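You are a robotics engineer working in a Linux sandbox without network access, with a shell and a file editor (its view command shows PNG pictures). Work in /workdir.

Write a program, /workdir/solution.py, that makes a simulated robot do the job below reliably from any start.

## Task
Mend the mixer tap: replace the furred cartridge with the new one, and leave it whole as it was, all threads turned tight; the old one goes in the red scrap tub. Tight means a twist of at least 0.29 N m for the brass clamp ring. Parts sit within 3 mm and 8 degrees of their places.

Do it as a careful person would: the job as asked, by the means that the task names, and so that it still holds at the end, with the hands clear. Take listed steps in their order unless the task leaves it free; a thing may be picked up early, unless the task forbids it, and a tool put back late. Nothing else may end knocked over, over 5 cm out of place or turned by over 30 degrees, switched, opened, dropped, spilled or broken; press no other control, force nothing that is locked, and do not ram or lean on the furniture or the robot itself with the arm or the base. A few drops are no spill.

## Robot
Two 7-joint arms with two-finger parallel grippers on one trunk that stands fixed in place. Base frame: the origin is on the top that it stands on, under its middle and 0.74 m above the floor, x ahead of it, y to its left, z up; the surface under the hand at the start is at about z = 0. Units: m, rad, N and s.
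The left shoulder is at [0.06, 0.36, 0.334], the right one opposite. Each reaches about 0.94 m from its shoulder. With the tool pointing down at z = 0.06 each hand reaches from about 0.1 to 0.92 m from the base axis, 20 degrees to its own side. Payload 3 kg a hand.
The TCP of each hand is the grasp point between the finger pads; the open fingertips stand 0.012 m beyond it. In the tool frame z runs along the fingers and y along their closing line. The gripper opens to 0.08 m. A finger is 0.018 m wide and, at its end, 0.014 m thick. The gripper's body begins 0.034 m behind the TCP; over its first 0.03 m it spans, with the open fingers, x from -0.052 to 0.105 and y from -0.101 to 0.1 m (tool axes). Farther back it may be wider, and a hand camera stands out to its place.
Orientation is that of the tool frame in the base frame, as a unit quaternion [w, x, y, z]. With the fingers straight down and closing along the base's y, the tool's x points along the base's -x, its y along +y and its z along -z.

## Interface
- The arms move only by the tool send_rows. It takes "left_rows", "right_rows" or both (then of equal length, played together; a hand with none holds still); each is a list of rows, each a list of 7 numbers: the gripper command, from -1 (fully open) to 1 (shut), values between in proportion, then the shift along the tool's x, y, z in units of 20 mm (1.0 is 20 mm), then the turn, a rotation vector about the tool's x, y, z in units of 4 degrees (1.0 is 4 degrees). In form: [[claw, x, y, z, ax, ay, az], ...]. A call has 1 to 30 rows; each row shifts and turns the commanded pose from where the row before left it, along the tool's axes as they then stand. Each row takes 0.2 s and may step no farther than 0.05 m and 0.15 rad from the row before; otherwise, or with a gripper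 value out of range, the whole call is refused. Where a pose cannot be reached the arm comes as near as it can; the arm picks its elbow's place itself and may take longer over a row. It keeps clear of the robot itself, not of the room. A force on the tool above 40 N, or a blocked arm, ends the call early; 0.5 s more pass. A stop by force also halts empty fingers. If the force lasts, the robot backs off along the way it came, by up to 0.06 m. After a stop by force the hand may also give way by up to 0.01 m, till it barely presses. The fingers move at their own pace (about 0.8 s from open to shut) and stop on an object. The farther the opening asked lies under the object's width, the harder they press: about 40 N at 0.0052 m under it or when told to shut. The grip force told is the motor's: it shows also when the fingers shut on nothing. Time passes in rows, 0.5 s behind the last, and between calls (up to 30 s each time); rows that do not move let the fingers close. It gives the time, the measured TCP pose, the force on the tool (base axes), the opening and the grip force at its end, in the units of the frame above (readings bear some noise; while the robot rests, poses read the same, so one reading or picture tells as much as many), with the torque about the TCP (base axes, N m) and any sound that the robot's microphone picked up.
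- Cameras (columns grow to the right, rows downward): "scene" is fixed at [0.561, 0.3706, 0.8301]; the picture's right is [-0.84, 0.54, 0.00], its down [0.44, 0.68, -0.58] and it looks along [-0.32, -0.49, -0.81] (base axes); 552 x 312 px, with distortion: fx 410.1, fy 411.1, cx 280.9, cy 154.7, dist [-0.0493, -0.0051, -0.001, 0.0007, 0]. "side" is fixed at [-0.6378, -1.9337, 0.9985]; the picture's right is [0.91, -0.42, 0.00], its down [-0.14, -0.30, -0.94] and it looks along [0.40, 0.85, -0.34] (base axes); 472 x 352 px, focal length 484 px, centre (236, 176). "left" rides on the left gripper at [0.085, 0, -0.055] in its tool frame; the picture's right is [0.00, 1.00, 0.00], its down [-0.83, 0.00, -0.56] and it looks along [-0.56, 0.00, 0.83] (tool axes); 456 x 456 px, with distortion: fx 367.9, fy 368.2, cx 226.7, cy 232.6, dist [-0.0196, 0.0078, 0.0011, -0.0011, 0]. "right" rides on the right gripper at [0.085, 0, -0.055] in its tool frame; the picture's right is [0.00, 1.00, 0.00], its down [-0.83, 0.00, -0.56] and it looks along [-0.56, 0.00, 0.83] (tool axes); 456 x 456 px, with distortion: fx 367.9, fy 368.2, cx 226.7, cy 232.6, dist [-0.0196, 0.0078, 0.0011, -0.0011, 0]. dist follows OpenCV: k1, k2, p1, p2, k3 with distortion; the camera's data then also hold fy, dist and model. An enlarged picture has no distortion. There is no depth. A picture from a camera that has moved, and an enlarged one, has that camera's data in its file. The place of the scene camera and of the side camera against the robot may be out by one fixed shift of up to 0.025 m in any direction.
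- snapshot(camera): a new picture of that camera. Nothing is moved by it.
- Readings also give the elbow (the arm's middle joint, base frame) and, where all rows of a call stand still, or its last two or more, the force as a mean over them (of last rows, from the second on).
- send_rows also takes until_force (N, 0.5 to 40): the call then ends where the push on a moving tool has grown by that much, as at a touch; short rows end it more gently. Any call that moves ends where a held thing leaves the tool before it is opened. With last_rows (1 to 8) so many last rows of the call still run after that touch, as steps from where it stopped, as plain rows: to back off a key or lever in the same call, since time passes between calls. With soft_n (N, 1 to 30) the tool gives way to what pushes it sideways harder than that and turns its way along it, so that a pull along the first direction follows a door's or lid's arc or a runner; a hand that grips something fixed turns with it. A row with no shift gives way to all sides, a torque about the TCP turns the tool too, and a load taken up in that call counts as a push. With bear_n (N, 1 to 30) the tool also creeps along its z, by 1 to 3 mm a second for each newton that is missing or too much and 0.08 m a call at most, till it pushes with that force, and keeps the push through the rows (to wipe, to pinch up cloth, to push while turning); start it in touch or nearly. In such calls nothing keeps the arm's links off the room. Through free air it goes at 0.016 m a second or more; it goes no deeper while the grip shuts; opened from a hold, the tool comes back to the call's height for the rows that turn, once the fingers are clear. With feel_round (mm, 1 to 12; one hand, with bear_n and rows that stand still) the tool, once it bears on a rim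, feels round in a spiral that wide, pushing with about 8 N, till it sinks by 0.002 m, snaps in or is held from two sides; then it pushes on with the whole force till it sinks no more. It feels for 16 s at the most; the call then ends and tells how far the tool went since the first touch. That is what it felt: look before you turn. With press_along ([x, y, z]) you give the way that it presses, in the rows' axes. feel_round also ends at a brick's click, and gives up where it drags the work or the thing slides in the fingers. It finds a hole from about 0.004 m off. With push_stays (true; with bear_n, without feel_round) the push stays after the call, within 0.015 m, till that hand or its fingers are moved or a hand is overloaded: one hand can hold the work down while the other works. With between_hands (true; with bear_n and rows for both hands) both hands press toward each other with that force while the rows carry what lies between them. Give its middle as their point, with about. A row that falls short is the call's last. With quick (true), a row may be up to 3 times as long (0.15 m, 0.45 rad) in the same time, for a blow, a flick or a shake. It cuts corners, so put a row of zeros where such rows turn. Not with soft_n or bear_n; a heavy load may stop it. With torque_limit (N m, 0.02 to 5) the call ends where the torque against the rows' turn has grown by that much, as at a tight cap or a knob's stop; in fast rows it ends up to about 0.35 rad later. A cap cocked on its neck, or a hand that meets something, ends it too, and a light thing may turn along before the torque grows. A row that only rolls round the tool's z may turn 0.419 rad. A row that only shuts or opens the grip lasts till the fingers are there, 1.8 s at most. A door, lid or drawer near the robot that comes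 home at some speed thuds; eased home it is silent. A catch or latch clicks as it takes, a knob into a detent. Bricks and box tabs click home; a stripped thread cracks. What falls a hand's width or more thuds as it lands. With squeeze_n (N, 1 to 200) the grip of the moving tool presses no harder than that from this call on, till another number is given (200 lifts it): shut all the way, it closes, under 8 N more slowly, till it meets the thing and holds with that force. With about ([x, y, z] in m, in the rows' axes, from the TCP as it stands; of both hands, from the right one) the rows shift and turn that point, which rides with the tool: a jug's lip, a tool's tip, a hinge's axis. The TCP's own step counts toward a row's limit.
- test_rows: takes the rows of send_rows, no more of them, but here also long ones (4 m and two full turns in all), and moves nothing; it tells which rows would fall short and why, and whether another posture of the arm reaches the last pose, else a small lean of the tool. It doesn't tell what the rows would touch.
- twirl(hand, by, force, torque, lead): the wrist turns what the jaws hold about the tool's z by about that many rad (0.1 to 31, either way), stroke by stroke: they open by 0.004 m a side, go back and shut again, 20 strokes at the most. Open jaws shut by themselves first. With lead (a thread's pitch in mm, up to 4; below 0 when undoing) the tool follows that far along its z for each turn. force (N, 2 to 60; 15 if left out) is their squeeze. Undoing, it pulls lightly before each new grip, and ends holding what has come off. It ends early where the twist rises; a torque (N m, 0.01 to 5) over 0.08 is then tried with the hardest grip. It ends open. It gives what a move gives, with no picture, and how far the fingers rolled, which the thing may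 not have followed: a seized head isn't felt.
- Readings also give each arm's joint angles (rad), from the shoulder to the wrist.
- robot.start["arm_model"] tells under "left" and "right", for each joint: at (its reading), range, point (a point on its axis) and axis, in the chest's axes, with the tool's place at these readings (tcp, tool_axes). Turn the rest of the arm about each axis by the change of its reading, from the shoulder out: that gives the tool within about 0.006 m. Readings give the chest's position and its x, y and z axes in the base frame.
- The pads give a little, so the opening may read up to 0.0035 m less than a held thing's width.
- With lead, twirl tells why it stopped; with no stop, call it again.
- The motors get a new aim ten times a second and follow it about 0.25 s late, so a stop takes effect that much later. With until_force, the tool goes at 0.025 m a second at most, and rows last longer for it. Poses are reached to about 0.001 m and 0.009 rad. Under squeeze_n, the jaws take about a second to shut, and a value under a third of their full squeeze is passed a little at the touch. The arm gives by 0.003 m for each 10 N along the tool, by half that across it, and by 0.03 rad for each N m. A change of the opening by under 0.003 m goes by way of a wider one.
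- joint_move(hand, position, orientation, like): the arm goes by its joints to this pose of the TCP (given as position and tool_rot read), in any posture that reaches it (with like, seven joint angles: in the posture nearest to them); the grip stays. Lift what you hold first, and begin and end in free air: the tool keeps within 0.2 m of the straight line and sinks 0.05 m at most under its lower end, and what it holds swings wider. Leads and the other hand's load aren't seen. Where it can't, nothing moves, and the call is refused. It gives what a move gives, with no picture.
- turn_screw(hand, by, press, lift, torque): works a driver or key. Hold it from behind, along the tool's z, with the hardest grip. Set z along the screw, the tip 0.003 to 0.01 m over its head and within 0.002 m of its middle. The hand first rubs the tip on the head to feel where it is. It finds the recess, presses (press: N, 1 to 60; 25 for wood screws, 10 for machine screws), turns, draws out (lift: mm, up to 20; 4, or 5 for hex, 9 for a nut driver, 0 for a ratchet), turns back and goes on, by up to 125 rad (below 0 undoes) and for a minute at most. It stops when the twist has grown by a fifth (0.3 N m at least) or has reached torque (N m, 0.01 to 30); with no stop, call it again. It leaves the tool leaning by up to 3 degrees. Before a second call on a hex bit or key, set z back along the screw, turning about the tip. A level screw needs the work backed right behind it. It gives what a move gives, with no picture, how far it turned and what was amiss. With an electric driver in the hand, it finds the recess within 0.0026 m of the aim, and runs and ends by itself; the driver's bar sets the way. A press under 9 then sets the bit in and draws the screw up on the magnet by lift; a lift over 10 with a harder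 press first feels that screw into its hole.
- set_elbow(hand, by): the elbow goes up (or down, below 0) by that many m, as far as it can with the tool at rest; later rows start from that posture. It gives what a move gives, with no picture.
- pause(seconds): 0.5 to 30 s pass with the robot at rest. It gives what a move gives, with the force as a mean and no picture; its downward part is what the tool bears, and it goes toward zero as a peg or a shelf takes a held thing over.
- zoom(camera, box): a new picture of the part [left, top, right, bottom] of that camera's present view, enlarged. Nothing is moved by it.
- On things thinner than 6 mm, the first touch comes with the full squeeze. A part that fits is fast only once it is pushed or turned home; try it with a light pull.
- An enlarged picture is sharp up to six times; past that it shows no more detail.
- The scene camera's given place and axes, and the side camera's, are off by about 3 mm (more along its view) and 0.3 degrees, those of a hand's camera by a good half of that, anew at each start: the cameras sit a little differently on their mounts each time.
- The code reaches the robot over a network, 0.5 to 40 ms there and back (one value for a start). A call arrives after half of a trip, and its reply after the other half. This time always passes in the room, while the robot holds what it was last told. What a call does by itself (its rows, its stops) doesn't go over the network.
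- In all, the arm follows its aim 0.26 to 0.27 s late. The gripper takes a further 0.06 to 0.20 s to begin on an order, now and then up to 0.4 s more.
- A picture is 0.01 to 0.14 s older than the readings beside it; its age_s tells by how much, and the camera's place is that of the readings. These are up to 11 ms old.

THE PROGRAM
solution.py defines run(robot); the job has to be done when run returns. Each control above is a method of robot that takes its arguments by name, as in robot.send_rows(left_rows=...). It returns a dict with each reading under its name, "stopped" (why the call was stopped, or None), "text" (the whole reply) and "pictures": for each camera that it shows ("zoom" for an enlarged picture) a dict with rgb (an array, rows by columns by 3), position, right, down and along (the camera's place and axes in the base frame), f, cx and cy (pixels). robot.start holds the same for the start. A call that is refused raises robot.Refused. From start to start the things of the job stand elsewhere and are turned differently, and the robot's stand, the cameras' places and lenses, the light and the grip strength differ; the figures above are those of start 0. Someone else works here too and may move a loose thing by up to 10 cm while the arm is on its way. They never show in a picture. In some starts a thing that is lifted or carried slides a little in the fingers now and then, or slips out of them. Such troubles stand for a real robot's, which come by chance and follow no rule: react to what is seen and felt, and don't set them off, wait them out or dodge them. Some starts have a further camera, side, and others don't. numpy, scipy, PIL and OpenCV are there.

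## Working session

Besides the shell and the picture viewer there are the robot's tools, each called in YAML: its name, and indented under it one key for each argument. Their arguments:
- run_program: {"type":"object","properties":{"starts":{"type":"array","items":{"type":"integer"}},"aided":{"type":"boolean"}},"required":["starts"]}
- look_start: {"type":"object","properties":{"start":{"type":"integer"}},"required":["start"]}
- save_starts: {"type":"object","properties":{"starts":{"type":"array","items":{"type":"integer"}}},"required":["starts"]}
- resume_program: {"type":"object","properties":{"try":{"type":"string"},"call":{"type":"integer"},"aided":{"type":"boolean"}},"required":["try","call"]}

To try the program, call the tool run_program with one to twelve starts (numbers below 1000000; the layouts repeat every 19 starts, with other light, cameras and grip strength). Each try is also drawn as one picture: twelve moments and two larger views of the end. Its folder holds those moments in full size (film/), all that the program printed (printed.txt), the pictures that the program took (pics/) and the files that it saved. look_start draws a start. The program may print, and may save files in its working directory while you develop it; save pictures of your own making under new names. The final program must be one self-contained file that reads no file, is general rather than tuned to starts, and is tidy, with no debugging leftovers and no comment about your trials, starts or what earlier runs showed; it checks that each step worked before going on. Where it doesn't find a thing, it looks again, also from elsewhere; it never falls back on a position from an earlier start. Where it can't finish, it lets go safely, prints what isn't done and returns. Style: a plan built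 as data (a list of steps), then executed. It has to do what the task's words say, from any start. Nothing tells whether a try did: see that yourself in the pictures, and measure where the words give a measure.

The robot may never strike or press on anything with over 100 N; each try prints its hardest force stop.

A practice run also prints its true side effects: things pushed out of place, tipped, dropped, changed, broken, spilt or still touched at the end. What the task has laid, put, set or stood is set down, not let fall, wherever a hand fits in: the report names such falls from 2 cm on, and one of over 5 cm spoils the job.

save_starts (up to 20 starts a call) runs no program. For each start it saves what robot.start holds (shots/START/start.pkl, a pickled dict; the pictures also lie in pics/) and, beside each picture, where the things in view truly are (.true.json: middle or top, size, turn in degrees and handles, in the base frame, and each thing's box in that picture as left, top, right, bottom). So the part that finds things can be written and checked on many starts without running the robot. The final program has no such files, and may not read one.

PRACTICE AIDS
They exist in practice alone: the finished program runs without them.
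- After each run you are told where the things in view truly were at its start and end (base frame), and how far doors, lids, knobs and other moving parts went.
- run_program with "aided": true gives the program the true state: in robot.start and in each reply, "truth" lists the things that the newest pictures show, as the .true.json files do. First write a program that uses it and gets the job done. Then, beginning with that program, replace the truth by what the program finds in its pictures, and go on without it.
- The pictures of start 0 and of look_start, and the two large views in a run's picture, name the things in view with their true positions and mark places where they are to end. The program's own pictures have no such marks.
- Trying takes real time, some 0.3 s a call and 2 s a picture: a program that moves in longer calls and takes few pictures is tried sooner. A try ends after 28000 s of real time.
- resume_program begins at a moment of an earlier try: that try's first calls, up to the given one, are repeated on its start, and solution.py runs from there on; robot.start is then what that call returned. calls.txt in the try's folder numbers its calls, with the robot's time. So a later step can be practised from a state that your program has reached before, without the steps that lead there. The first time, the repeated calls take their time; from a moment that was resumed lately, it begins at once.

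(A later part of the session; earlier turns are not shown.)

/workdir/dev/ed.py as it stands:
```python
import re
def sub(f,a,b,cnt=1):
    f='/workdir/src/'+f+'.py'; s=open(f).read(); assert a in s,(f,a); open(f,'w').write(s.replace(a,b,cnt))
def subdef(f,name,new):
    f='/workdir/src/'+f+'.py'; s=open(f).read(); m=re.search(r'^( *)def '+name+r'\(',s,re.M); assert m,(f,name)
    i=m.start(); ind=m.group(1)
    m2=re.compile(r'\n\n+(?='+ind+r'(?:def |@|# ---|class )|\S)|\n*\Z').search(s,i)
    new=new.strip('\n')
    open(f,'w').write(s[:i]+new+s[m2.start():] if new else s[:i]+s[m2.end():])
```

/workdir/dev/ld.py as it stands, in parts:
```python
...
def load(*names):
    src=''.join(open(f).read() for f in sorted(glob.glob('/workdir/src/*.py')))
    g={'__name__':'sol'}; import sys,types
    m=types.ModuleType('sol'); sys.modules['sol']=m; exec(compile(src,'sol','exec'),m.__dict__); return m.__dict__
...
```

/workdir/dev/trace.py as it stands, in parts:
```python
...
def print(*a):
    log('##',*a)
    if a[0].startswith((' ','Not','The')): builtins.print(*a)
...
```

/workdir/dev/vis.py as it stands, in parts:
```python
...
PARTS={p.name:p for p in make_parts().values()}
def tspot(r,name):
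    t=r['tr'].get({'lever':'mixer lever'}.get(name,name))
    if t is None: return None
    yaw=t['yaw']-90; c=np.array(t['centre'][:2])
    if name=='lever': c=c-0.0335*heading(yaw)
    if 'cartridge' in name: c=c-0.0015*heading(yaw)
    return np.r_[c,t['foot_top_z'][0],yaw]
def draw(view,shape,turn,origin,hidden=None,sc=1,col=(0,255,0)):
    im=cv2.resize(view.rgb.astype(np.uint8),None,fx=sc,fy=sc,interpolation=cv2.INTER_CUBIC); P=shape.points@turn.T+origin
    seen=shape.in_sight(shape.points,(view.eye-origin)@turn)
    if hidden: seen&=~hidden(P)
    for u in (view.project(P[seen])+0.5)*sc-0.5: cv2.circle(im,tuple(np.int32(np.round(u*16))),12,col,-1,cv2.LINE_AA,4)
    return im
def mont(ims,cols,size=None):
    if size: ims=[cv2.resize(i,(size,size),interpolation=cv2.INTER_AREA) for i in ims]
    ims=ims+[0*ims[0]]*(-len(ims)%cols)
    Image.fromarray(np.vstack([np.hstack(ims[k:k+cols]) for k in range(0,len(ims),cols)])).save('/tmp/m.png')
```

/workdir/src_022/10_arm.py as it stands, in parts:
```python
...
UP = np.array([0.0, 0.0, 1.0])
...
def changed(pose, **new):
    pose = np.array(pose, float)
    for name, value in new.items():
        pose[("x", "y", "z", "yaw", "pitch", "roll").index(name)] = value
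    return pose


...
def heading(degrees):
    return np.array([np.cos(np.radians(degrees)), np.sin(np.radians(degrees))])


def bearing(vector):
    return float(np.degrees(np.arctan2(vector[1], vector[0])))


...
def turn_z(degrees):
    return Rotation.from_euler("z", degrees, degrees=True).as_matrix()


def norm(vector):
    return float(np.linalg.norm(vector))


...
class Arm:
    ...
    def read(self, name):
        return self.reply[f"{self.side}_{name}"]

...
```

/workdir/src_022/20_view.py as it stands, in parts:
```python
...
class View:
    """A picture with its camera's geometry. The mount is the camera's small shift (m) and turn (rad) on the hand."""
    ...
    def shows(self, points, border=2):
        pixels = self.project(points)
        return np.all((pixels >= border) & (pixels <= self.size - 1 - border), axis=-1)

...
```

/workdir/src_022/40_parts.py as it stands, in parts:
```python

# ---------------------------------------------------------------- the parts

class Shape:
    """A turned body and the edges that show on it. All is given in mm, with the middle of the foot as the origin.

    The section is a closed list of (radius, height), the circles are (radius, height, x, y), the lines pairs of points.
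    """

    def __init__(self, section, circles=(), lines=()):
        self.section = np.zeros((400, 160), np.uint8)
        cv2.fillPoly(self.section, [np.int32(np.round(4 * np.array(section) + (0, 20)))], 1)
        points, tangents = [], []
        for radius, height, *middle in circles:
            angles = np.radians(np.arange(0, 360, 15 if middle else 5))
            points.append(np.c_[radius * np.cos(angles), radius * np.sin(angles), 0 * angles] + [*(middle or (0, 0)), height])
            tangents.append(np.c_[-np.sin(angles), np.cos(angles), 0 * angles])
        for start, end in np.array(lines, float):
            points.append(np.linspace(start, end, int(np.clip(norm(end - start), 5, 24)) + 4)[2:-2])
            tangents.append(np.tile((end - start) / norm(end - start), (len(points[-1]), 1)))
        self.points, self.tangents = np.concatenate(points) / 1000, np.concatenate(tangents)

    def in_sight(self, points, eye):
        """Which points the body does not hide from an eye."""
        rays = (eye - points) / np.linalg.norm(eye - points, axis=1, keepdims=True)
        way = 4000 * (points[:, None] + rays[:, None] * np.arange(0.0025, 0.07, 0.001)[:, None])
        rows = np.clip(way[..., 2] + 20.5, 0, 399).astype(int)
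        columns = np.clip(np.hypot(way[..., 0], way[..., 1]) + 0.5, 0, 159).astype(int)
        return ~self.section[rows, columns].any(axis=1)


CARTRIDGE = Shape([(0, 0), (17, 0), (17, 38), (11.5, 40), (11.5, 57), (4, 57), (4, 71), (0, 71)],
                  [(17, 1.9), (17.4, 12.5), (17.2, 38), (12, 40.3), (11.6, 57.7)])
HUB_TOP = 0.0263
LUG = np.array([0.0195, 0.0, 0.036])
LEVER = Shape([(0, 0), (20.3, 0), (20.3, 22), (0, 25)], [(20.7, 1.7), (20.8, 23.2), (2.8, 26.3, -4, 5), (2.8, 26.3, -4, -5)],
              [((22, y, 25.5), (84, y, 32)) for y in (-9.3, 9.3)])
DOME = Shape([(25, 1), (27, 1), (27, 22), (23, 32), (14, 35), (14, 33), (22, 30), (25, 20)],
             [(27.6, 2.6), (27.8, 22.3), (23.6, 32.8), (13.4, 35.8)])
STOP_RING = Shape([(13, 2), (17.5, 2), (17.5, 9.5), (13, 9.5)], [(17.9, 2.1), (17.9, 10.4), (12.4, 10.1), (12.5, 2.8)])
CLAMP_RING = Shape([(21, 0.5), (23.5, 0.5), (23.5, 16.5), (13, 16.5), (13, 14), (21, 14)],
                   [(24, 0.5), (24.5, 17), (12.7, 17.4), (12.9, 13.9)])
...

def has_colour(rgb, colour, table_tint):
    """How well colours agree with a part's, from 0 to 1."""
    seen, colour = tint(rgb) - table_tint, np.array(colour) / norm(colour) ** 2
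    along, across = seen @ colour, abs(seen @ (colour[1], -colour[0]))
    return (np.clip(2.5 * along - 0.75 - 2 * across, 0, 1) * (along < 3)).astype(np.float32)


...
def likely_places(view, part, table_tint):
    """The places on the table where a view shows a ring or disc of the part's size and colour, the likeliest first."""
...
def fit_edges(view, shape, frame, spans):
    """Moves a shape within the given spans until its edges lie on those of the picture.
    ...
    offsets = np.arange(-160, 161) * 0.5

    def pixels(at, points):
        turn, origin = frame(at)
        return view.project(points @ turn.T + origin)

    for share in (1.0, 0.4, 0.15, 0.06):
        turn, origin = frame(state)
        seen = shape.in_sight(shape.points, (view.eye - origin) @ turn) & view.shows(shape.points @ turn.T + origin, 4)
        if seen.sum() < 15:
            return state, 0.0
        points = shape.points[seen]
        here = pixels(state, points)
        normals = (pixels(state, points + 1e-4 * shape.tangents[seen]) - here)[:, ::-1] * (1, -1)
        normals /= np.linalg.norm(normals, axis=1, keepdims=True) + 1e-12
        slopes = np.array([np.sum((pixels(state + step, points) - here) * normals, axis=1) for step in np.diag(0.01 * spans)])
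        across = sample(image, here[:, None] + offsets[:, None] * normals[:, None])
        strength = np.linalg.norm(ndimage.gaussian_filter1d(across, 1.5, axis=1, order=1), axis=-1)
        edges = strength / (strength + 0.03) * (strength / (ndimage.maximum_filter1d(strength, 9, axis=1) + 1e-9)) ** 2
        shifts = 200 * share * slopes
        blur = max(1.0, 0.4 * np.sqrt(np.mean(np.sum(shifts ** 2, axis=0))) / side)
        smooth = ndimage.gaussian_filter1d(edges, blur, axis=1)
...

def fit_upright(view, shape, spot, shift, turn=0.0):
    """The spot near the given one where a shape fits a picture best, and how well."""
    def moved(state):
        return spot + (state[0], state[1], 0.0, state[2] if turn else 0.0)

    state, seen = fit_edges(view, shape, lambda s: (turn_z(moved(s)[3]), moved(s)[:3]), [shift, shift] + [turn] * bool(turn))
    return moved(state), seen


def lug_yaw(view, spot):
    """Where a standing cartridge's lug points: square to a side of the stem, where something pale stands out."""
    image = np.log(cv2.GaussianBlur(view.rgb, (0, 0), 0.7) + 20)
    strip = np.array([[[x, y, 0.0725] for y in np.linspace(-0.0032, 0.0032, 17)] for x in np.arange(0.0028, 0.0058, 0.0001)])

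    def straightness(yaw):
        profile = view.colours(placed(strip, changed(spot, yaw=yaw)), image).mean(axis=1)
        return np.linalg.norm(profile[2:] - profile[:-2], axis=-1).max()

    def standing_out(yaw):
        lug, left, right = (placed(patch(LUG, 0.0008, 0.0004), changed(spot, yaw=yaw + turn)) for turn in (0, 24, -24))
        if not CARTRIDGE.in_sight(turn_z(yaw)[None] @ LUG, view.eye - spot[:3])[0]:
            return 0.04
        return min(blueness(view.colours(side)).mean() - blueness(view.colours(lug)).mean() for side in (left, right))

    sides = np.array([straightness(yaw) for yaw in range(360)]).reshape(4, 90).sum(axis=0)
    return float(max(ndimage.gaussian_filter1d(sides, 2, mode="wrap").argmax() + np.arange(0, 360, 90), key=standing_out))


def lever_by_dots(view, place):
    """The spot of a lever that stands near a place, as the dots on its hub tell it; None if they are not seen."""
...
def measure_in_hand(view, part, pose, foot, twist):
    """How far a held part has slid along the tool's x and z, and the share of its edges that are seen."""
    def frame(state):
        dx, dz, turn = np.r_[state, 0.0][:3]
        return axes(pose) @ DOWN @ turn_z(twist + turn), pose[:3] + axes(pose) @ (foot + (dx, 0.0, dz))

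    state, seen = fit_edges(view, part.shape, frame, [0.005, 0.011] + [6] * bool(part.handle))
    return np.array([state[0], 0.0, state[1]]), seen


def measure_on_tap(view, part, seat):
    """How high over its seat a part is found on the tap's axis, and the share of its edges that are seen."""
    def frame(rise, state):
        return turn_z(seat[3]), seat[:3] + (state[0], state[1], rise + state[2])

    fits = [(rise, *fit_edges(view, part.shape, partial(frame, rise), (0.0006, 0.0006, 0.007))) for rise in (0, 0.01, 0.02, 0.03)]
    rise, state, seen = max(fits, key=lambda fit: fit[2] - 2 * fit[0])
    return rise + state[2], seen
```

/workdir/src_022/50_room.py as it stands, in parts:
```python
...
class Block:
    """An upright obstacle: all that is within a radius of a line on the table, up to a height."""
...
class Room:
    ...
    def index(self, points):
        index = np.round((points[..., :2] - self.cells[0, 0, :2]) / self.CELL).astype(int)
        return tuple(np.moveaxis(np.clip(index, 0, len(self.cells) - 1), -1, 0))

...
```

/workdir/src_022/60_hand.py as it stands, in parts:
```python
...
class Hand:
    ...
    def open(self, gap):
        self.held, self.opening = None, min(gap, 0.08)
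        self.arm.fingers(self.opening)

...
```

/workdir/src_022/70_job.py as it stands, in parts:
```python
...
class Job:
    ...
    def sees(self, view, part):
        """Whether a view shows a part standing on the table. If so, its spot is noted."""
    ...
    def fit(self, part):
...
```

View /tmp/m2.png

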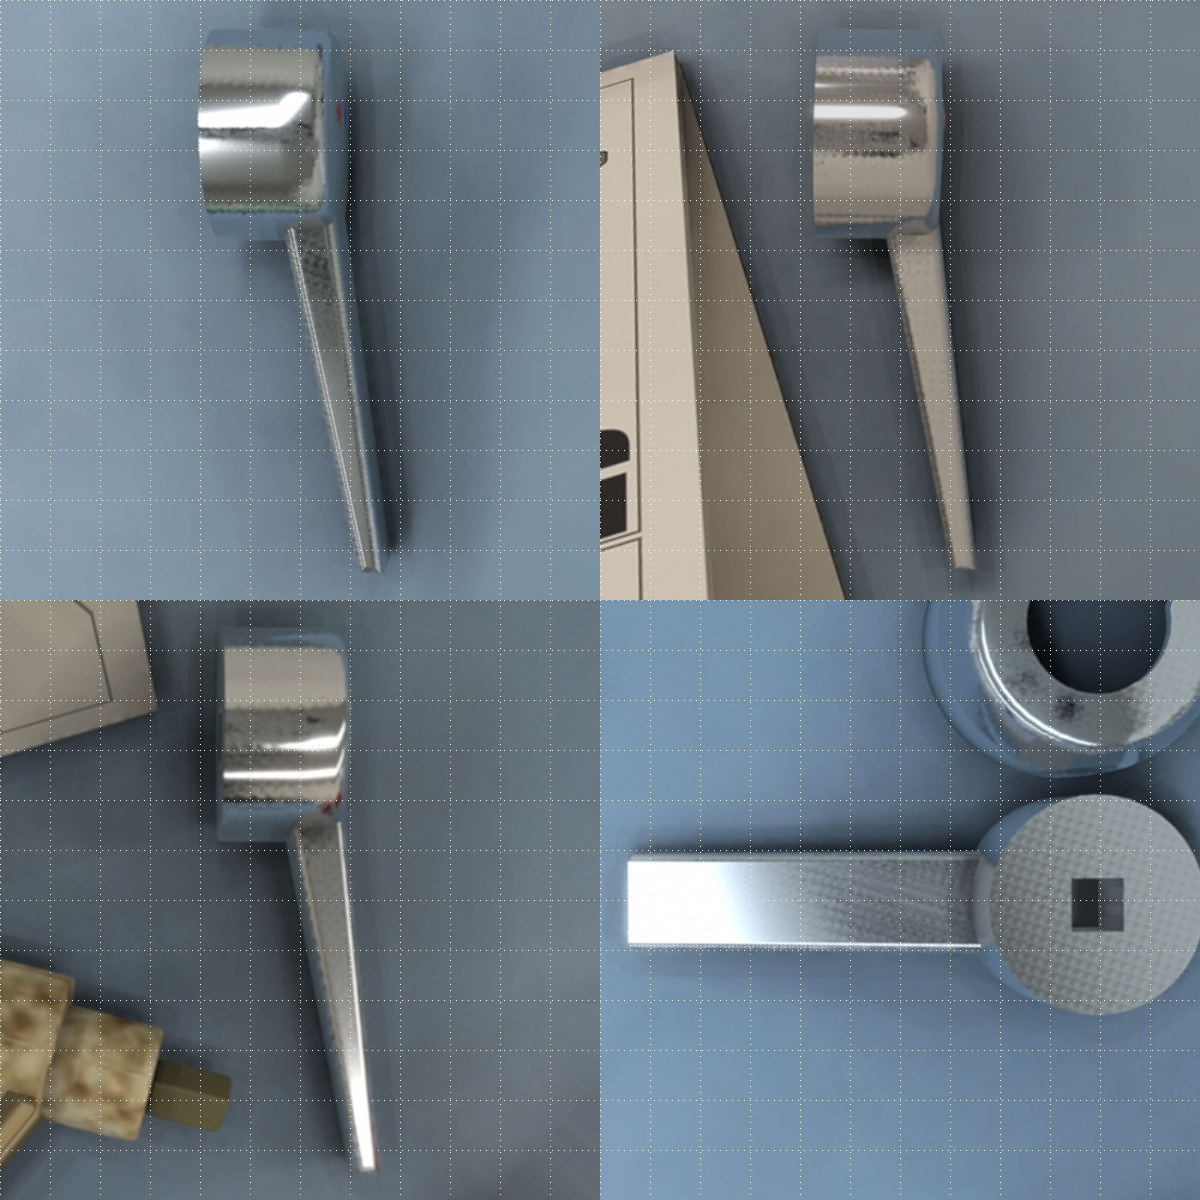

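View /tmp/m.png

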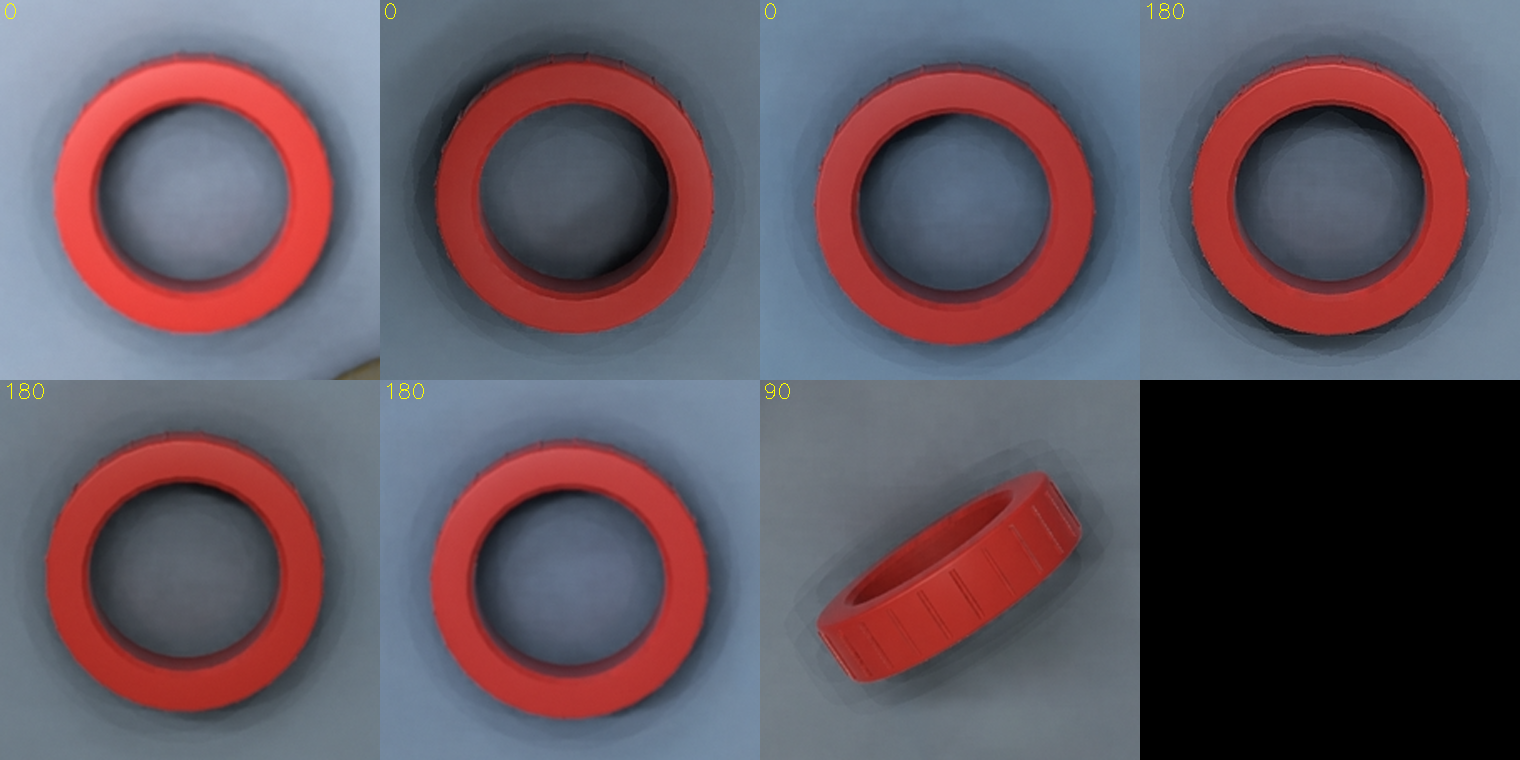

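```bash
cd /workdir && python3 - <<'E'
import sys; sys.path.insert(0,'dev')
from ed import *
f='src/40_parts.py'; s=open(f).read()
head='''
# ---------------------------------------------------------------- the parts

class Shape:
    """A turned body and the edges that show on it. All is given in mm, with the middle of the foot as the origin.

    The section is a closed list of (radius, height), the circles are (radius, height, x, y), the lines pairs of points,
    and the flanks, whose outline shows from the side, pairs of (radius, height).
    """

    def __init__(self, section, circles=(), lines=(), flanks=()):
        self.section = np.zeros((400, 160), np.uint8)
        cv2.fillPoly(self.section, [np.int32(np.round(4 * np.array(section) + (0, 20)))], 1)
        self.flanks = flanks
        self.fixed = [self.line(*ends) for ends in lines]
        for radius, height, *middle in circles:
            around = np.array([[*heading(angle), 0.0] for angle in range(0, 360, 15 if middle else 5)])
            self.fixed.append((radius * around + [*(middle or (0, 0)), height], np.cross(UP, around)))

    @staticmethod
    def line(start, end):
        along = np.subtract(end, start)
        points = np.linspace(start, end, int(np.clip(norm(along), 5, 24)) + 4)[2:-2]
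        return points, np.tile(along / norm(along), (len(points), 1))

    def edges(self, eye):
        """The points (m) and the tangents of the edges that an eye sees."""
        found = list(self.fixed)
        for flank, side in product(self.flanks, (1, -1)):
            angle = bearing(eye) + side * np.degrees(np.arccos(min(flank[0][0] / 1000 / norm(eye[:2]), 1.0)))
            found.append(self.line(*([*(radius * heading(angle)), height] for radius, height in flank)))
        points, tangents = map(np.concatenate, zip(*found))
        seen = self.in_sight(points / 1000, eye)
        return points[seen] / 1000, tangents[seen]

    def in_sight(self, points, eye):
        """Which points the body does not hide from an eye."""
        rays = (eye - points) / np.linalg.norm(eye - points, axis=1, keepdims=True)
        way = 4000 * (points[:, None] + rays[:, None] * np.arange(0.0025, 0.07, 0.001)[:, None])
        rows = np.clip(way[..., 2] + 20.5, 0, 399).astype(int)
        columns = np.clip(np.hypot(way[..., 0], way[..., 1]) + 0.5, 0, 159).astype(int)
        return ~self.section[rows, columns].any(axis=1)


@dataclass(eq=False)
class Lie:
    """A way in which a part lies on the table. The part's spot is the point of the table under its middle."""
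    shape: Shape
    width: float                    # between the fingers
    hold: tuple                     # the point of the part that the TCP goes to
    angles: tuple = (0, 0, 0)       # how the part is turned: about its own axis, then about x, then about y
    middle: tuple = (0.0, 0.0)      # how far along its axis the middle is, and how high over the table
    play: float = 90.0              # how far the fingers may be turned from square
    topples: bool = False           # whether it stands on its edge

    @property
    def turn(self):
        return Rotation.from_euler("zxy", self.angles, degrees=True).as_matrix()

    def frame(self, spot):
        """The part's axes and the middle of its foot."""
        turn = turn_z(spot[3]) @ self.turn
        return turn, spot[:3] + self.middle[1] * UP - self.middle[0] * turn[:, 2]

    def points(self, points, spot):
        turn, foot = self.frame(spot)
        return np.asarray(points) @ turn.T + foot


CARTRIDGE_BODY = [(0, 0), (17, 0), (17, 38), (11.5, 40), (11.5, 57), (4, 57), (4, 71), (0, 71)]
LEVER_HUB = [(0, 0), (20.3, 0), (20.3, 22), (0, 25)]
DOME_SHELL = [(25, 1), (27, 1), (27, 22), (23, 32), (14, 35), (14, 33), (22, 30), (25, 20)]
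STOP_RING_BODY = [(13, 2), (17.5, 2), (17.5, 9.5), (13, 9.5)]
CLAMP_RING_BODY = [(21, 0.5), (23.5, 0.5), (23.5, 16.5), (13, 16.5), (13, 14), (21, 14)]
HUB_TOP = 0.0263
LUG = np.array([0.0195, 0.0, 0.036])
CHROME, RED, BRASS, BLUE, FUR = (0.125, -0.13), (1.1, -0.19), (0.35, -0.88), (-0.21, 0.37), (0.27, -0.42)


def cartridge_lies():
    upright = Shape(CARTRIDGE_BODY, [(17, 1.9), (17.4, 12.5), (17.2, 38), (12, 40.3), (11.6, 57.7)])
    lying = Shape(CARTRIDGE_BODY, [(17, 0.5), (17.2, 38), (11.8, 57.5)], [((-3, 0, 73), (3, 0, 73)), ((0, -3, 73), (0, 3, 73))],
                  [((17.4, 0), (17.4, 38)), ((12, 40), (12, 57)), ((5.4, 58), (5.4, 72))])
    return [Lie(upright, 0.024, (0, 0, 0.052)),
            Lie(lying, 0.034, (0, 0, 0.017), (0, 0, 90), (0.033, 0.017), play=0)]


def lever_lies():
    upright = Shape(LEVER_HUB, [(20.7, 1.7), (20.8, 23.2), (2.8, 26.3, -4, 5), (2.8, 26.3, -4, -5)],
                    [((22, y, 25.5), (84, y, 32)) for y in (-9.3, 9.3)])
    socket = [(5, 5, 0), (-5, 5, 0), (-5, -5, 0), (5, -5, 0), (5, 5, 0)]
    inverted = Shape(LEVER_HUB, [(21, 0)], [((22, y, 15), (87, y, 28)) for y in (-9.3, 9.3)] + list(zip(socket, socket[1:])))
    lies = [Lie(upright, 0.042, (0, 0, 0.0145), play=35),
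            Lie(inverted, 0.042, (0, 0, 0.008), (0, 180, -4.2), (0.0, 0.026), play=35)]
    for side in (1, -1):
        lying = Shape(LEVER_HUB, [(21, 0), (20.5, 24)], [((22, 9 * side, low), (87, 9 * side, high)) for low, high in ((15, 28), (25.5, 32))],
                      [((21, 0), (21, 23))])
        lies.append(Lie(lying, 0.0065, (0.062, 0.004 * side, 0.0262), (-7.6 * side, 90 * side, 0), (0.012, 0.021), play=0))
    return lies


def dome_lies():
    upright = Shape(DOME_SHELL, [(27.6, 2.6), (27.8, 22.3), (23.6, 32.8), (13.4, 35.8)])
    inverted = Shape(DOME_SHELL, [(27.3, 0.5), (24.8, 0.5), (13.6, 34)])
    on_edge = Shape(DOME_SHELL, [(27.3, 0.5), (23.6, 32.5)], flanks=[((27.5, 1), (27.5, 22)), ((27.5, 22), (23.6, 32.5))])
    return [Lie(upright, 0.054, (0, 0, 0.019)),
            Lie(inverted, 0.054, (0, 0, 0.01), (0, 180, 0), (0.0, 0.034)),
            Lie(on_edge, 0.054, (0, 0, 0.012), (0, 0, 100), (0.017, 0.027), play=0, topples=True)]


def stop_ring_lies():
    upright = Shape(STOP_RING_BODY, [(17.9, 2.1), (17.9, 10.4), (12.4, 10.1), (12.5, 2.8)])
    on_edge = Shape(STOP_RING_BODY, [(17.9, 1.2), (17.9, 10.2)], flanks=[((17.9, 1), (17.9, 10.4))])
    return [Lie(upright, 0.035, (0, 0, 0.0135)),
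            Lie(on_edge, 0.035, (-0.003, 0, 0.0057), (0, 0, 90), (0.0057, 0.0178), play=0, topples=True)]


def clamp_ring_lies():
    upright = Shape(CLAMP_RING_BODY, [(24, 0.5), (24.5, 17), (12.7, 17.4), (12.9, 13.9)])
    inverted = Shape(CLAMP_RING_BODY, [(24, 0.3), (20.6, 0.3), (20.6, 13.5), (12.8, 13.7)])
    on_edge = Shape(CLAMP_RING_BODY, [(24, 0.3), (24, 16.7)], flanks=[((24.2, 0), (24.2, 17))])
    return [Lie(upright, 0.047, (0, 0, 0.0165)),
            Lie(inverted, 0.047, (0, 0, 0.0005), (0, 180, 0), (0.0, 0.0165)),
            Lie(on_edge, 0.047, (0, 0, 0.008), (0, 0, 90), (0.008, 0.024), play=0, topples=True)]


@dataclass(eq=False)
class Part:
    """A part of the tap. Its spot is [x, y, z, yaw]; the yaw points along the handle or at the lug."""
    name: str
    lies: list          # the ways in which it can lie, upright first
    colour: tuple       # its tint against the table's
    face: tuple         # the inner radius, outer radius and height of what is seen from above
    radius: float
    height: float
    seat: float         # the height of its foot in the tap
    snaps: bool = False
    threaded: bool = False
    keyed: bool = False
    handle: float = 0.0
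    bore: float = 0.0   # the width of the hole in its top
    stem: float = 0.0   # the width of the stem, by which it can be lifted out of a tight place
    place: str = "tap"
    spot: np.ndarray = None

    def __post_init__(self):
        self.lie = self.upright = self.lies[0]
        self.width, self.grip = self.upright.width, self.upright.hold[2]

    @property
    def fallen(self):
        return self.lie is not self.upright

    def outline(self, spot):
        """Points that span the part's underside."""
        rims = [[*(self.radius * heading(angle)), z] for angle in range(0, 360, 30) for z in {0.0, self.fallen * self.height}]
        handle = [[x, y, 0.01] for x in np.arange(0.03, self.handle + 0.005, 0.015) for y in (-0.01, 0.01)]
        points = self.lie.points([[0.0, 0.0, 0.0], *rims, *handle], spot)
        return np.c_[points[:, :2], np.maximum(points[:, 2], spot[2])]

    def block(self):
        ends = self.lie.points([(0, 0, 0), (max(self.handle - 0.015, 0), 0, self.height)], self.spot)
        return Block(*ends[:, :2], self.radius, ends[:, 2].max() + self.radius * norm(self.lie.turn[:2, 2]))


def make_parts():
    cartridge = ((0.0, 0.016, 0.035), 0.02, 0.073, 0.081)
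    return {
        "lever": Part("lever", lever_lies(), CHROME, (0.0, 0.018, 0.024), 0.021, 0.034, 0.139,
                      snaps=True, keyed=True, handle=0.09),
        "dome": Part("chrome dome", dome_lies(), CHROME, (0.0, 0.024, 0.03), 0.027, 0.034, 0.103, snaps=True, bore=0.028),
        "stop ring": Part("red stop ring", stop_ring_lies(), RED, (0.013, 0.017, 0.009), 0.018, 0.009, 0.121),
        "clamp ring": Part("brass clamp ring", clamp_ring_lies(), BRASS, (0.014, 0.023, 0.016), 0.024, 0.016, 0.105,
                           threaded=True),
        "old cartridge": Part("furred cartridge", cartridge_lies(), FUR, *cartridge, stem=0.009),
        "new cartridge": Part("new cartridge", cartridge_lies(), BLUE, *cartridge, keyed=True, stem=0.009, place="table"),
    }


# ---------------------------------------------------------------- seeing the parts

'''
s=head+s[s.index('def has_colour'):]
open(f,'w').write(s)
sub('40_parts','''        seen = shape.in_sight(shape.points, (view.eye - origin) @ turn) & view.shows(shape.points @ turn.T + origin, 4)
        if seen.sum() < 15:
            return state, 0.0
        points = shape.points[seen]
''','''        points, tangents = shape.edges((view.eye - origin) @ turn)
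        shown = view.shows(points @ turn.T + origin, 4)
        if shown.sum() < 15:
            return state, 0.0
        points = points[shown]
''')
sub('40_parts','shape.tangents[seen]','tangents[shown]')
subdef('40_parts','fit_upright','''
def fit_spot(view, lie, spot, shift, turn=0.0):
    """The spot near the given one where a part that lies in a given way fits a picture best, and how well."""
    def moved(state):
        return spot + (state[0], state[1], 0.0, state[2] if turn else 0.0)

    state, seen = fit_edges(view, lie.shape, lambda state: lie.frame(moved(state)), [shift, shift] + [turn] * bool(turn))
    return moved(state), seen
''')
sub('40_parts','def lug_yaw(view, spot):','def lug_yaw(view, shape, spot):')
sub('40_parts','CARTRIDGE.in_sight','shape.in_sight')
subdef('40_parts','measure','''
def measure(view, part, lie, guess):
    """The spot of a part that lies near a guessed one in an enlarged view, and the share of its edges that are seen."""
    if lie is not part.upright:
        return fit_spot(view, lie, guess, 0.011, 9 * (lie.play < 90))
    if part.handle:
        spot = lever_by_dots(view, guess[:3])
        return (guess, 0.0) if spot is None else fit_spot(view, lie, spot, 0.002, 8)
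    spot, seen = fit_spot(view, lie, guess, 0.007)
    return changed(spot, yaw=lug_yaw(view, lie.shape, spot)) if part.keyed else spot, seen


def recognise(view, part, guess):
    """How a part lies near a guessed spot, whichever way that is: the lie, the spot and the share of edges seen."""
    fits = []
    for lie in part.lies:
        yaws = range(0, 360, 15) if lie is not part.upright and lie.play < 90 else [guess[3]]
        fits.append((lie, *max((measure(view, part, lie, changed(guess, yaw=yaw)) for yaw in yaws), key=lambda fit: fit[1])))
    return fits
''')
sub('40_parts','fit_edges(view, part.shape, frame','fit_edges(view, part.upright.shape, frame')
sub('40_parts','fit_edges(view, part.shape, partial','fit_edges(view, part.upright.shape, partial')
s=open('dev/vis.py').read()
s=s.replace("P=shape.points@turn.T+origin\n    seen=shape.in_sight(shape.points,(view.eye-origin)@turn)\n    if hidden: seen&=~hidden(P)\n","P=shape.edges((view.eye-origin)@turn)[0]@turn.T+origin\n").replace('P[seen]','P')
open('dev/vis.py','w').write(s)
E
cat > /tmp/f.py <<'E'
exec(open('dev/vis.py').read())
import time
A=pickle.load(open('/tmp/F.pkl','rb')); ims=[]; only=sys.argv[1:] 
done=set()
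for a,r in zip(A,A[1:]):
    if r['kind']!='zoom' or (only and not any(o in r['tag'] for o in only)): continue
    n=r['tag'][7:]; part=PARTS[n]; t=r['tr'].get({'lever':'mixer lever'}.get(n,n))
    if t is None or t['centre'][2]>0.05: continue
    W=View(a['pic'],a['mount']); V=View(r['pic'],r['mount']); c=np.array(t['centre'])
    places=likely_places(W,part,r['tint']); d=[norm(p[:2]-c[:2]) for p in places]; k=int(np.argmin(d)) if d else -1
    if k<0 or d[k]>(0.05 if part.handle else 0.025): print(r['run'][4:],n,t['tilt'],'NO CANDIDATE',len(d)); continue
    t0=time.time(); fits=recognise(V,part,np.r_[places[k],0]); lie,spot,seen=max(fits,key=lambda f:f[2])
    mid=lie.points([(0.0335*bool(part.handle),0,part.height/2)],spot)[0]
    print(r['run'][4:],n,t['tilt'],'rank',k,'best',part.lies.index(lie),[round(f[2],2) for f in fits],'err',(1000*(mid-c)).round(1),round(time.time()-t0,1))
    if (r['run'],n) not in done and t['tilt']: done.add((r['run'],n)); ims.append(draw(V,lie.shape,*lie.frame(spot)))
mont(ims,5,300)
E
python3 /tmp/f.py | sort -k2,3 -s
```

```text
start0 brass clamp ring 0 rank 0 best 0 [0.99, 0.47, 0.64] err [-0.2 -0.2  0. ] 4.4
start0 brass clamp ring 0 rank 0 best 0 [0.99, 0.53, 0.6] err [-0.2 -0.4  0. ] 4.7
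start0 brass clamp ring 0 rank 0 best 0 [1.0, 0.46, 0.63] err [-0.2 -0.4  0. ] 4.4
start3 brass clamp ring 180 rank 0 best 1 [0.88, 0.97, 0.8] err [0.6 0.6 0.5] 1.9
start3 brass clamp ring 180 rank 0 best 0 [0.93, 0.88, 0.79] err [-0.3  1.   0. ] 2.1
start3 brass clamp ring 180 rank 0 best 1 [0.79, 0.99, 0.78] err [0.6 0.5 0.5] 1.9
start5 brass clamp ring 180 rank 0 best 1 [0.91, 0.93, 0.79] err [ 0.7 -0.1  0.5] 2.1
start5 brass clamp ring 180 rank 0 best 1 [0.95, 0.95, 0.79] err [-0.1  0.   0.5] 2.0
start5 brass clamp ring 180 rank 0 best 1 [0.87, 0.91, 0.81] err [1.1 0.  0.5] 1.9
start7 brass clamp ring 0 rank 0 best 0 [0.99, 0.47, 0.61] err [ 0.5 -1.2  0. ] 2.1
start7 brass clamp ring 0 rank 0 best 0 [1.0, 0.5, 0.61] err [ 0.3 -0.4  0. ] 2.1
start7 brass clamp ring 0 rank 0 best 0 [0.99, 0.5, 0.58] err [ 0.7 -0.8  0. ] 2.1
start9 brass clamp ring 0 rank 0 best 0 [0.99, 0.49, 0.71] err [ 0.1 -0.1  0. ] 2.0
start9 brass clamp ring 0 rank 0 best 0 [1.0, 0.64, 0.74] err [-0.1  0.   0. ] 1.9
start9 brass clamp ring 0 rank 0 best 0 [1.0, 0.54, 0.7] err [ 0.1 -0.1  0. ] 1.9
start1 brass clamp ring 180 rank 0 best 1 [0.91, 0.91, 0.8] err [0.9 0.2 0.5] 2.1
start1 brass clamp ring 180 rank 0 best 1 [0.95, 0.96, 0.77] err [0.6 0.1 0.5] 2.1
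start1 brass clamp ring 180 rank 0 best 1 [0.83, 0.94, 0.85] err [0.9 0.  0.5] 2.1
start12 brass clamp ring 180 rank 0 best 0 [0.96, 0.94, 0.82] err [0.1 1.6 0. ] 2.1
start12 brass clamp ring 180 rank 0 best 1 [0.93, 0.95, 0.79] err [ 0.3 -0.8  0.5] 2.1
start12 brass clamp ring 180 rank 0 best 1 [0.86, 0.93, 0.76] err [ 1.4 -0.4  0.5] 2.3
start0 chrome dome 104 rank 0 best 2 [0.57, 0.6, 0.79] err [1.9 1.4 0. ] 5.7
start3 chrome dome 0 rank 1 best 0 [0.95, 0.75, 0.78] err [-0.6  0.7  0. ] 2.6
start3 chrome dome 0 NO CANDIDATE 8
start3 chrome dome 0 rank 2 best 0 [0.94, 0.62, 0.77] err [-0.1  0.6  0. ] 2.3
start5 chrome dome 16 rank 4 best 2 [0.78, 0.77, 0.8] err [1.9 3.4 3. ] 2.3
start5 chrome dome 16 rank 3 best 2 [0.67, 0.77, 0.78] err [ 2.9 -3.2  3. ] 2.5
start5 chrome dome 16 rank 2 best 2 [0.74, 0.68, 0.74] err [4.5 2.3 3. ] 2.2
start7 chrome dome 0 rank 1 best 0 [0.98, 0.63, 0.79] err [0.3 0.2 0. ] 2.5
start7 chrome dome 0 rank 1 best 0 [0.88, 0.66, 0.71] err [ 0.3 -0.   0. ] 2.4
start7 chrome dome 0 rank 1 best 0 [0.98, 0.52, 0.73] err [0.3 0.5 0. ] 2.2
start9 chrome dome 0 rank 0 best 0 [0.96, 0.72, 0.78] err [ 0.4 -0.7  0. ] 2.3
start9 chrome dome 0 rank 0 best 0 [0.89, 0.69, 0.69] err [ 0.2 -0.5  0. ] 2.5
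start9 chrome dome 0 rank 0 best 0 [0.98, 0.52, 0.75] err [ 0.2 -0.2  0. ] 2.3
start1 chrome dome 0 rank 1 best 0 [0.9, 0.68, 0.83] err [0.1 0.3 0. ] 2.4
start1 chrome dome 0 rank 1 best 0 [0.94, 0.69, 0.81] err [0.  0.2 0. ] 2.4
start1 chrome dome 0 rank 0 best 0 [0.95, 0.71, 0.82] err [-0.1  0.4  0. ] 2.2
start10 chrome dome 0 NO CANDIDATE 6
start10 chrome dome 0 NO CANDIDATE 8
start10 chrome dome 0 NO CANDIDATE 7
start12 chrome dome 0 rank 1 best 0 [0.97, 0.64, 0.81] err [0.5 0.  0. ] 2.4
start12 chrome dome 0 rank 2 best 0 [0.95, 0.7, 0.79] err [0.5 0.1 0. ] 2.7
start12 chrome dome 0 rank 2 best 0 [0.97, 0.68, 0.77] err [ 0.3 -0.   0. ] 2.3
start0 furred cartridge 90 rank 0 best 1 [0.78, 0.87] err [ 1.7 -0.1 -1. ] 6.9
start0 furred cartridge 90 rank 0 best 1 [0.76, 0.88] err [ 1. -0. -1.] 6.4
start0 furred cartridge 90 rank 0 best 1 [0.73, 0.9] err [ 1.5 -0.6 -1. ] 6.4
start3 furred cartridge 0 rank 0 best 0 [0.98, 0.51] err [ 0.9 -0.8  0.5] 3.2
start3 furred cartridge 0 rank 0 best 0 [0.98, 0.52] err [ 0.9 -0.9  0.5] 3.1
start3 furred cartridge 0 rank 0 best 0 [0.98, 0.49] err [ 0.9 -0.9  0.5] 3.0
start5 furred cartridge 90 rank 0 best 1 [0.74, 0.81] err [ 1.4 -0.3 -2. ] 3.4
start5 furred cartridge 90 rank 0 best 1 [0.75, 0.92] err [ 1.4  0.2 -2. ] 3.3
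start5 furred cartridge 90 rank 0 best 1 [0.69, 0.93] err [ 2.1 -0.4 -2. ] 3.2
start7 furred cartridge 90 rank 0 best 1 [0.74, 0.9] err [ 0.8 -1.5  0. ] 3.2
start7 furred cartridge 90 rank 0 best 1 [0.77, 0.92] err [ 0.6 -1.8  0. ] 3.1
start7 furred cartridge 90 rank 0 best 1 [0.8, 0.9] err [ 1.  -0.7  0. ] 3.3
start9 furred cartridge 90 rank 0 best 1 [0.79, 0.84] err [ 0.4 -2.1  0. ] 3.1
start9 furred cartridge 90 rank 0 best 1 [0.71, 0.79] err [-0.1 -1.9  0. ] 2.9
start9 furred cartridge 90 rank 0 best 1 [0.78, 0.89] err [ 0.7 -2.1  0. ] 3.1
start1 furred cartridge 90 rank 0 best 1 [0.71, 0.9] err [ 0.4  0.8 -2. ] 3.3
start1 furred cartridge 90 rank 0 best 1 [0.76, 0.9] err [ 0.1  1.3 -2. ] 3.1
start1 furred cartridge 90 rank 0 best 1 [0.72, 0.84] err [-2.2  2.5 -2. ] 3.0
start10 furred cartridge 90 rank 0 best 1 [0.77, 0.92] err [-0.3 -1.   0. ] 3.3
start10 furred cartridge 90 rank 0 best 1 [0.71, 0.85] err [-0.6 -1.4  0. ] 3.1
start10 furred cartridge 90 rank 0 best 1 [0.62, 0.67] err [ 0.6 -1.6  0. ] 3.3
start12 furred cartridge 90 rank 0 best 1 [0.74, 0.89] err [ 2.3 -0.5  0. ] 3.3
start0 lever 0 rank 0 best 0 [0.96, 0.93, 0.8, 0.84] err [-0.3 -0.1 -0. ] 15.4
start0 lever 0 rank 0 best 1 [0.88, 0.88, 0.73, 0.73] err [ 3.7  0.3 -5.5] 15.7
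start0 lever 0 rank 0 best 0 [0.98, 0.91, 0.85, 0.85] err [-0.   0.1  0. ] 14.7
start3 lever 0 rank 4 best 0 [0.91, 0.73, 0.74, 0.73] err [-0.2  0.7  0. ] 15.9
start3 lever 0 rank 3 best 0 [0.99, 0.84, 0.76, 0.76] err [-0.3  0.4  0. ] 12.4
start3 lever 0 rank 3 best 0 [0.91, 0.74, 0.75, 0.74] err [0.2 0.5 0. ] 8.4
start7 lever 0 rank 1 best 0 [0.98, 0.93, 0.81, 0.84] err [0.4 0.3 0. ] 6.7
start7 lever 0 rank 0 best 0 [0.93, 0.89, 0.76, 0.85] err [ 0.3 -0.   0. ] 6.7
start7 lever 0 rank 0 best 0 [0.96, 0.87, 0.8, 0.8] err [0.5 0.9 0. ] 6.4
start12 lever 176 rank 3 best 3 [0.0, 0.56, 0.69, 0.71] err [0.9 3.  4.6] 6.7
start12 lever 176 rank 4 best 3 [0.0, 0.37, 0.63, 0.69] err [4.  8.9 4.6] 6.8
start12 lever 176 rank 2 best 3 [0.0, 0.57, 0.7, 0.77] err [14.1  7.8  4.6] 6.6
start5 lever 90 rank 1 best 3 [0.59, 0.73, 0.75, 0.88] err [-3.4  0.1 -0.4] 7.2
start5 lever 90 rank 1 best 3 [0.48, 0.68, 0.86, 0.88] err [66.2 -9.4 -0.4] 7.0
start5 lever 90 rank 2 best 3 [0.0, 0.67, 0.65, 0.85] err [-2.2  0.1 -0.4] 6.6
start9 lever 90 rank 1 best 3 [0.0, 0.66, 0.82, 0.88] err [ 7.6 -0.8 -0.4] 6.3
start9 lever 90 rank 2 best 3 [0.0, 0.67, 0.84, 0.92] err [ 0.1 -0.6 -0.4] 6.7
start9 lever 90 rank 1 best 3 [0.0, 0.69, 0.72, 0.88] err [ 7.5 -0.8 -0.4] 6.5
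start1 lever 90 rank 0 best 3 [0.0, 0.74, 0.9, 0.96] err [ 0.  -0.3 -0.4] 8.0
start1 lever 90 rank 0 best 3 [0.0, 0.63, 0.83, 0.95] err [-1.6  2.4 -0.4] 6.8
start1 lever 90 rank 0 best 3 [0.56, 0.66, 0.85, 0.91] err [-0.  -0.3 -0.4] 6.9
start10 lever 90 rank 5 best 3 [0.0, 0.4, 0.45, 0.5] err [15.4 38.7 -0.4] 7.1
start0 new cartridge 0 rank 0 best 0 [1.0, 0.55] err [0.4 1.3 0.5] 6.9
start0 new cartridge 0 rank 0 best 0 [1.0, 0.55] err [0.2 0.9 0.5] 6.3
start0 new cartridge 0 rank 0 best 0 [0.99, 0.54] err [0.4 1.3 0.5] 6.1
start3 new cartridge 90 rank 0 best 1 [0.44, 0.82] err [-0.   0.9 -2. ] 3.3
start3 new cartridge 90 rank 0 best 1 [0.45, 0.91] err [-0.2  1.8 -2. ] 3.3
start3 new cartridge 90 rank 0 best 1 [0.54, 0.83] err [ 0.   0.7 -2. ] 3.2
start5 new cartridge 0 rank 0 best 0 [1.0, 0.6] err [ 2.2 -0.8  0.5] 3.7
start5 new cartridge 0 rank 0 best 0 [1.0, 0.61] err [ 1.7 -0.6  0.5] 3.2
start5 new cartridge 0 rank 0 best 0 [0.97, 0.62] err [ 1.8 -0.6  0.5] 3.3
start7 new cartridge 90 rank 0 best 1 [0.42, 0.93] err [0.9 0.4 0. ] 3.3
start7 new cartridge 90 rank 0 best 1 [0.43, 0.87] err [0.5 0.8 0. ] 3.2
start7 new cartridge 90 rank 0 best 1 [0.44, 0.94] err [1.2 0.8 0. ] 3.2
start9 new cartridge 0 rank 0 best 0 [1.0, 0.62] err [-0.4 -0.6  0.5] 3.3
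start9 new cartridge 0 rank 0 best 0 [1.0, 0.53] err [-0.7 -1.   0.5] 3.2
start9 new cartridge 0 rank 0 best 0 [1.0, 0.54] err [-0.4 -0.5  0.5] 3.3
start1 new cartridge 90 rank 0 best 1 [0.46, 0.89] err [ 0.1 -1.6 -1. ] 3.3
start1 new cartridge 90 rank 0 best 1 [0.44, 0.87] err [-0.5 -2.2 -1. ] 3.4
start1 new cartridge 90 rank 0 best 1 [0.49, 0.87] err [ 0.3 -1.5 -1. ] 3.4
start12 new cartridge 0 rank 0 best 0 [0.99, 0.51] err [ 2.4 -1.4  0.5] 3.4
start12 new cartridge 0 rank 0 best 0 [0.98, 0.49] err [ 1.9 -1.5  0.5] 3.3
start12 new cartridge 0 rank 0 best 0 [0.99, 0.5] err [ 1.9 -1.3  0.5] 3.6
start0 red stop ring 180 rank 0 best 0 [1.0, 0.64] err [-0.  -0.4 -0.5] 4.4
start0 red stop ring 180 rank 0 best 0 [1.0, 0.65] err [-0.2 -0.1 -0.5] 4.0
start0 red stop ring 180 rank 0 best 0 [1.0, 0.68] err [ 0.1 -0.3 -0.5] 3.9
start3 red stop ring 0 rank 0 best 0 [1.0, 0.65] err [-0.2  0.4 -0.5] 2.0
start3 red stop ring 0 rank 0 best 0 [1.0, 0.58] err [-0.3  0.5 -0.5] 1.9
start3 red stop ring 0 rank 0 best 0 [1.0, 0.67] err [-0.2  0.4 -0.5] 1.6
start5 red stop ring 180 rank 0 best 0 [1.0, 0.62] err [-0.2 -1.  -0.5] 1.8
start5 red stop ring 180 rank 0 best 0 [1.0, 0.62] err [-0.4 -0.8 -0.5] 2.0
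start5 red stop ring 180 rank 0 best 0 [1.0, 0.67] err [-0.  -1.  -0.5] 1.8
start7 red stop ring 180 rank 0 best 0 [1.0, 0.64] err [ 0.6 -0.4 -0.5] 1.9
start7 red stop ring 180 rank 0 best 0 [1.0, 0.61] err [ 0.3 -0.5 -0.5] 2.0
start7 red stop ring 180 rank 0 best 0 [1.0, 0.67] err [ 0.5 -0.3 -0.5] 1.7
start9 red stop ring 90 NO CANDIDATE 0
start9 red stop ring 90 NO CANDIDATE 0
start9 red stop ring 90 NO CANDIDATE 0
start1 red stop ring 0 rank 0 best 0 [1.0, 0.67] err [ 0.2  0.1 -0.5] 2.2
start1 red stop ring 0 rank 0 best 0 [1.0, 0.63] err [ 0.2  0.  -0.5] 1.9
start1 red stop ring 0 rank 0 best 0 [1.0, 0.69] err [ 0.1  0.4 -0.5] 1.8
start12 red stop ring 0 rank 0 best 0 [1.0, 0.63] err [ 1.2 -0.3 -0.5] 1.9
start12 red stop ring 0 rank 0 best 0 [1.0, 0.58] err [ 0.8 -0.3 -0.5] 1.8
start12 red stop ring 0 rank 0 best 0 [1.0, 0.67] err [ 1.2 -0.5 -0.5] 1.8
```

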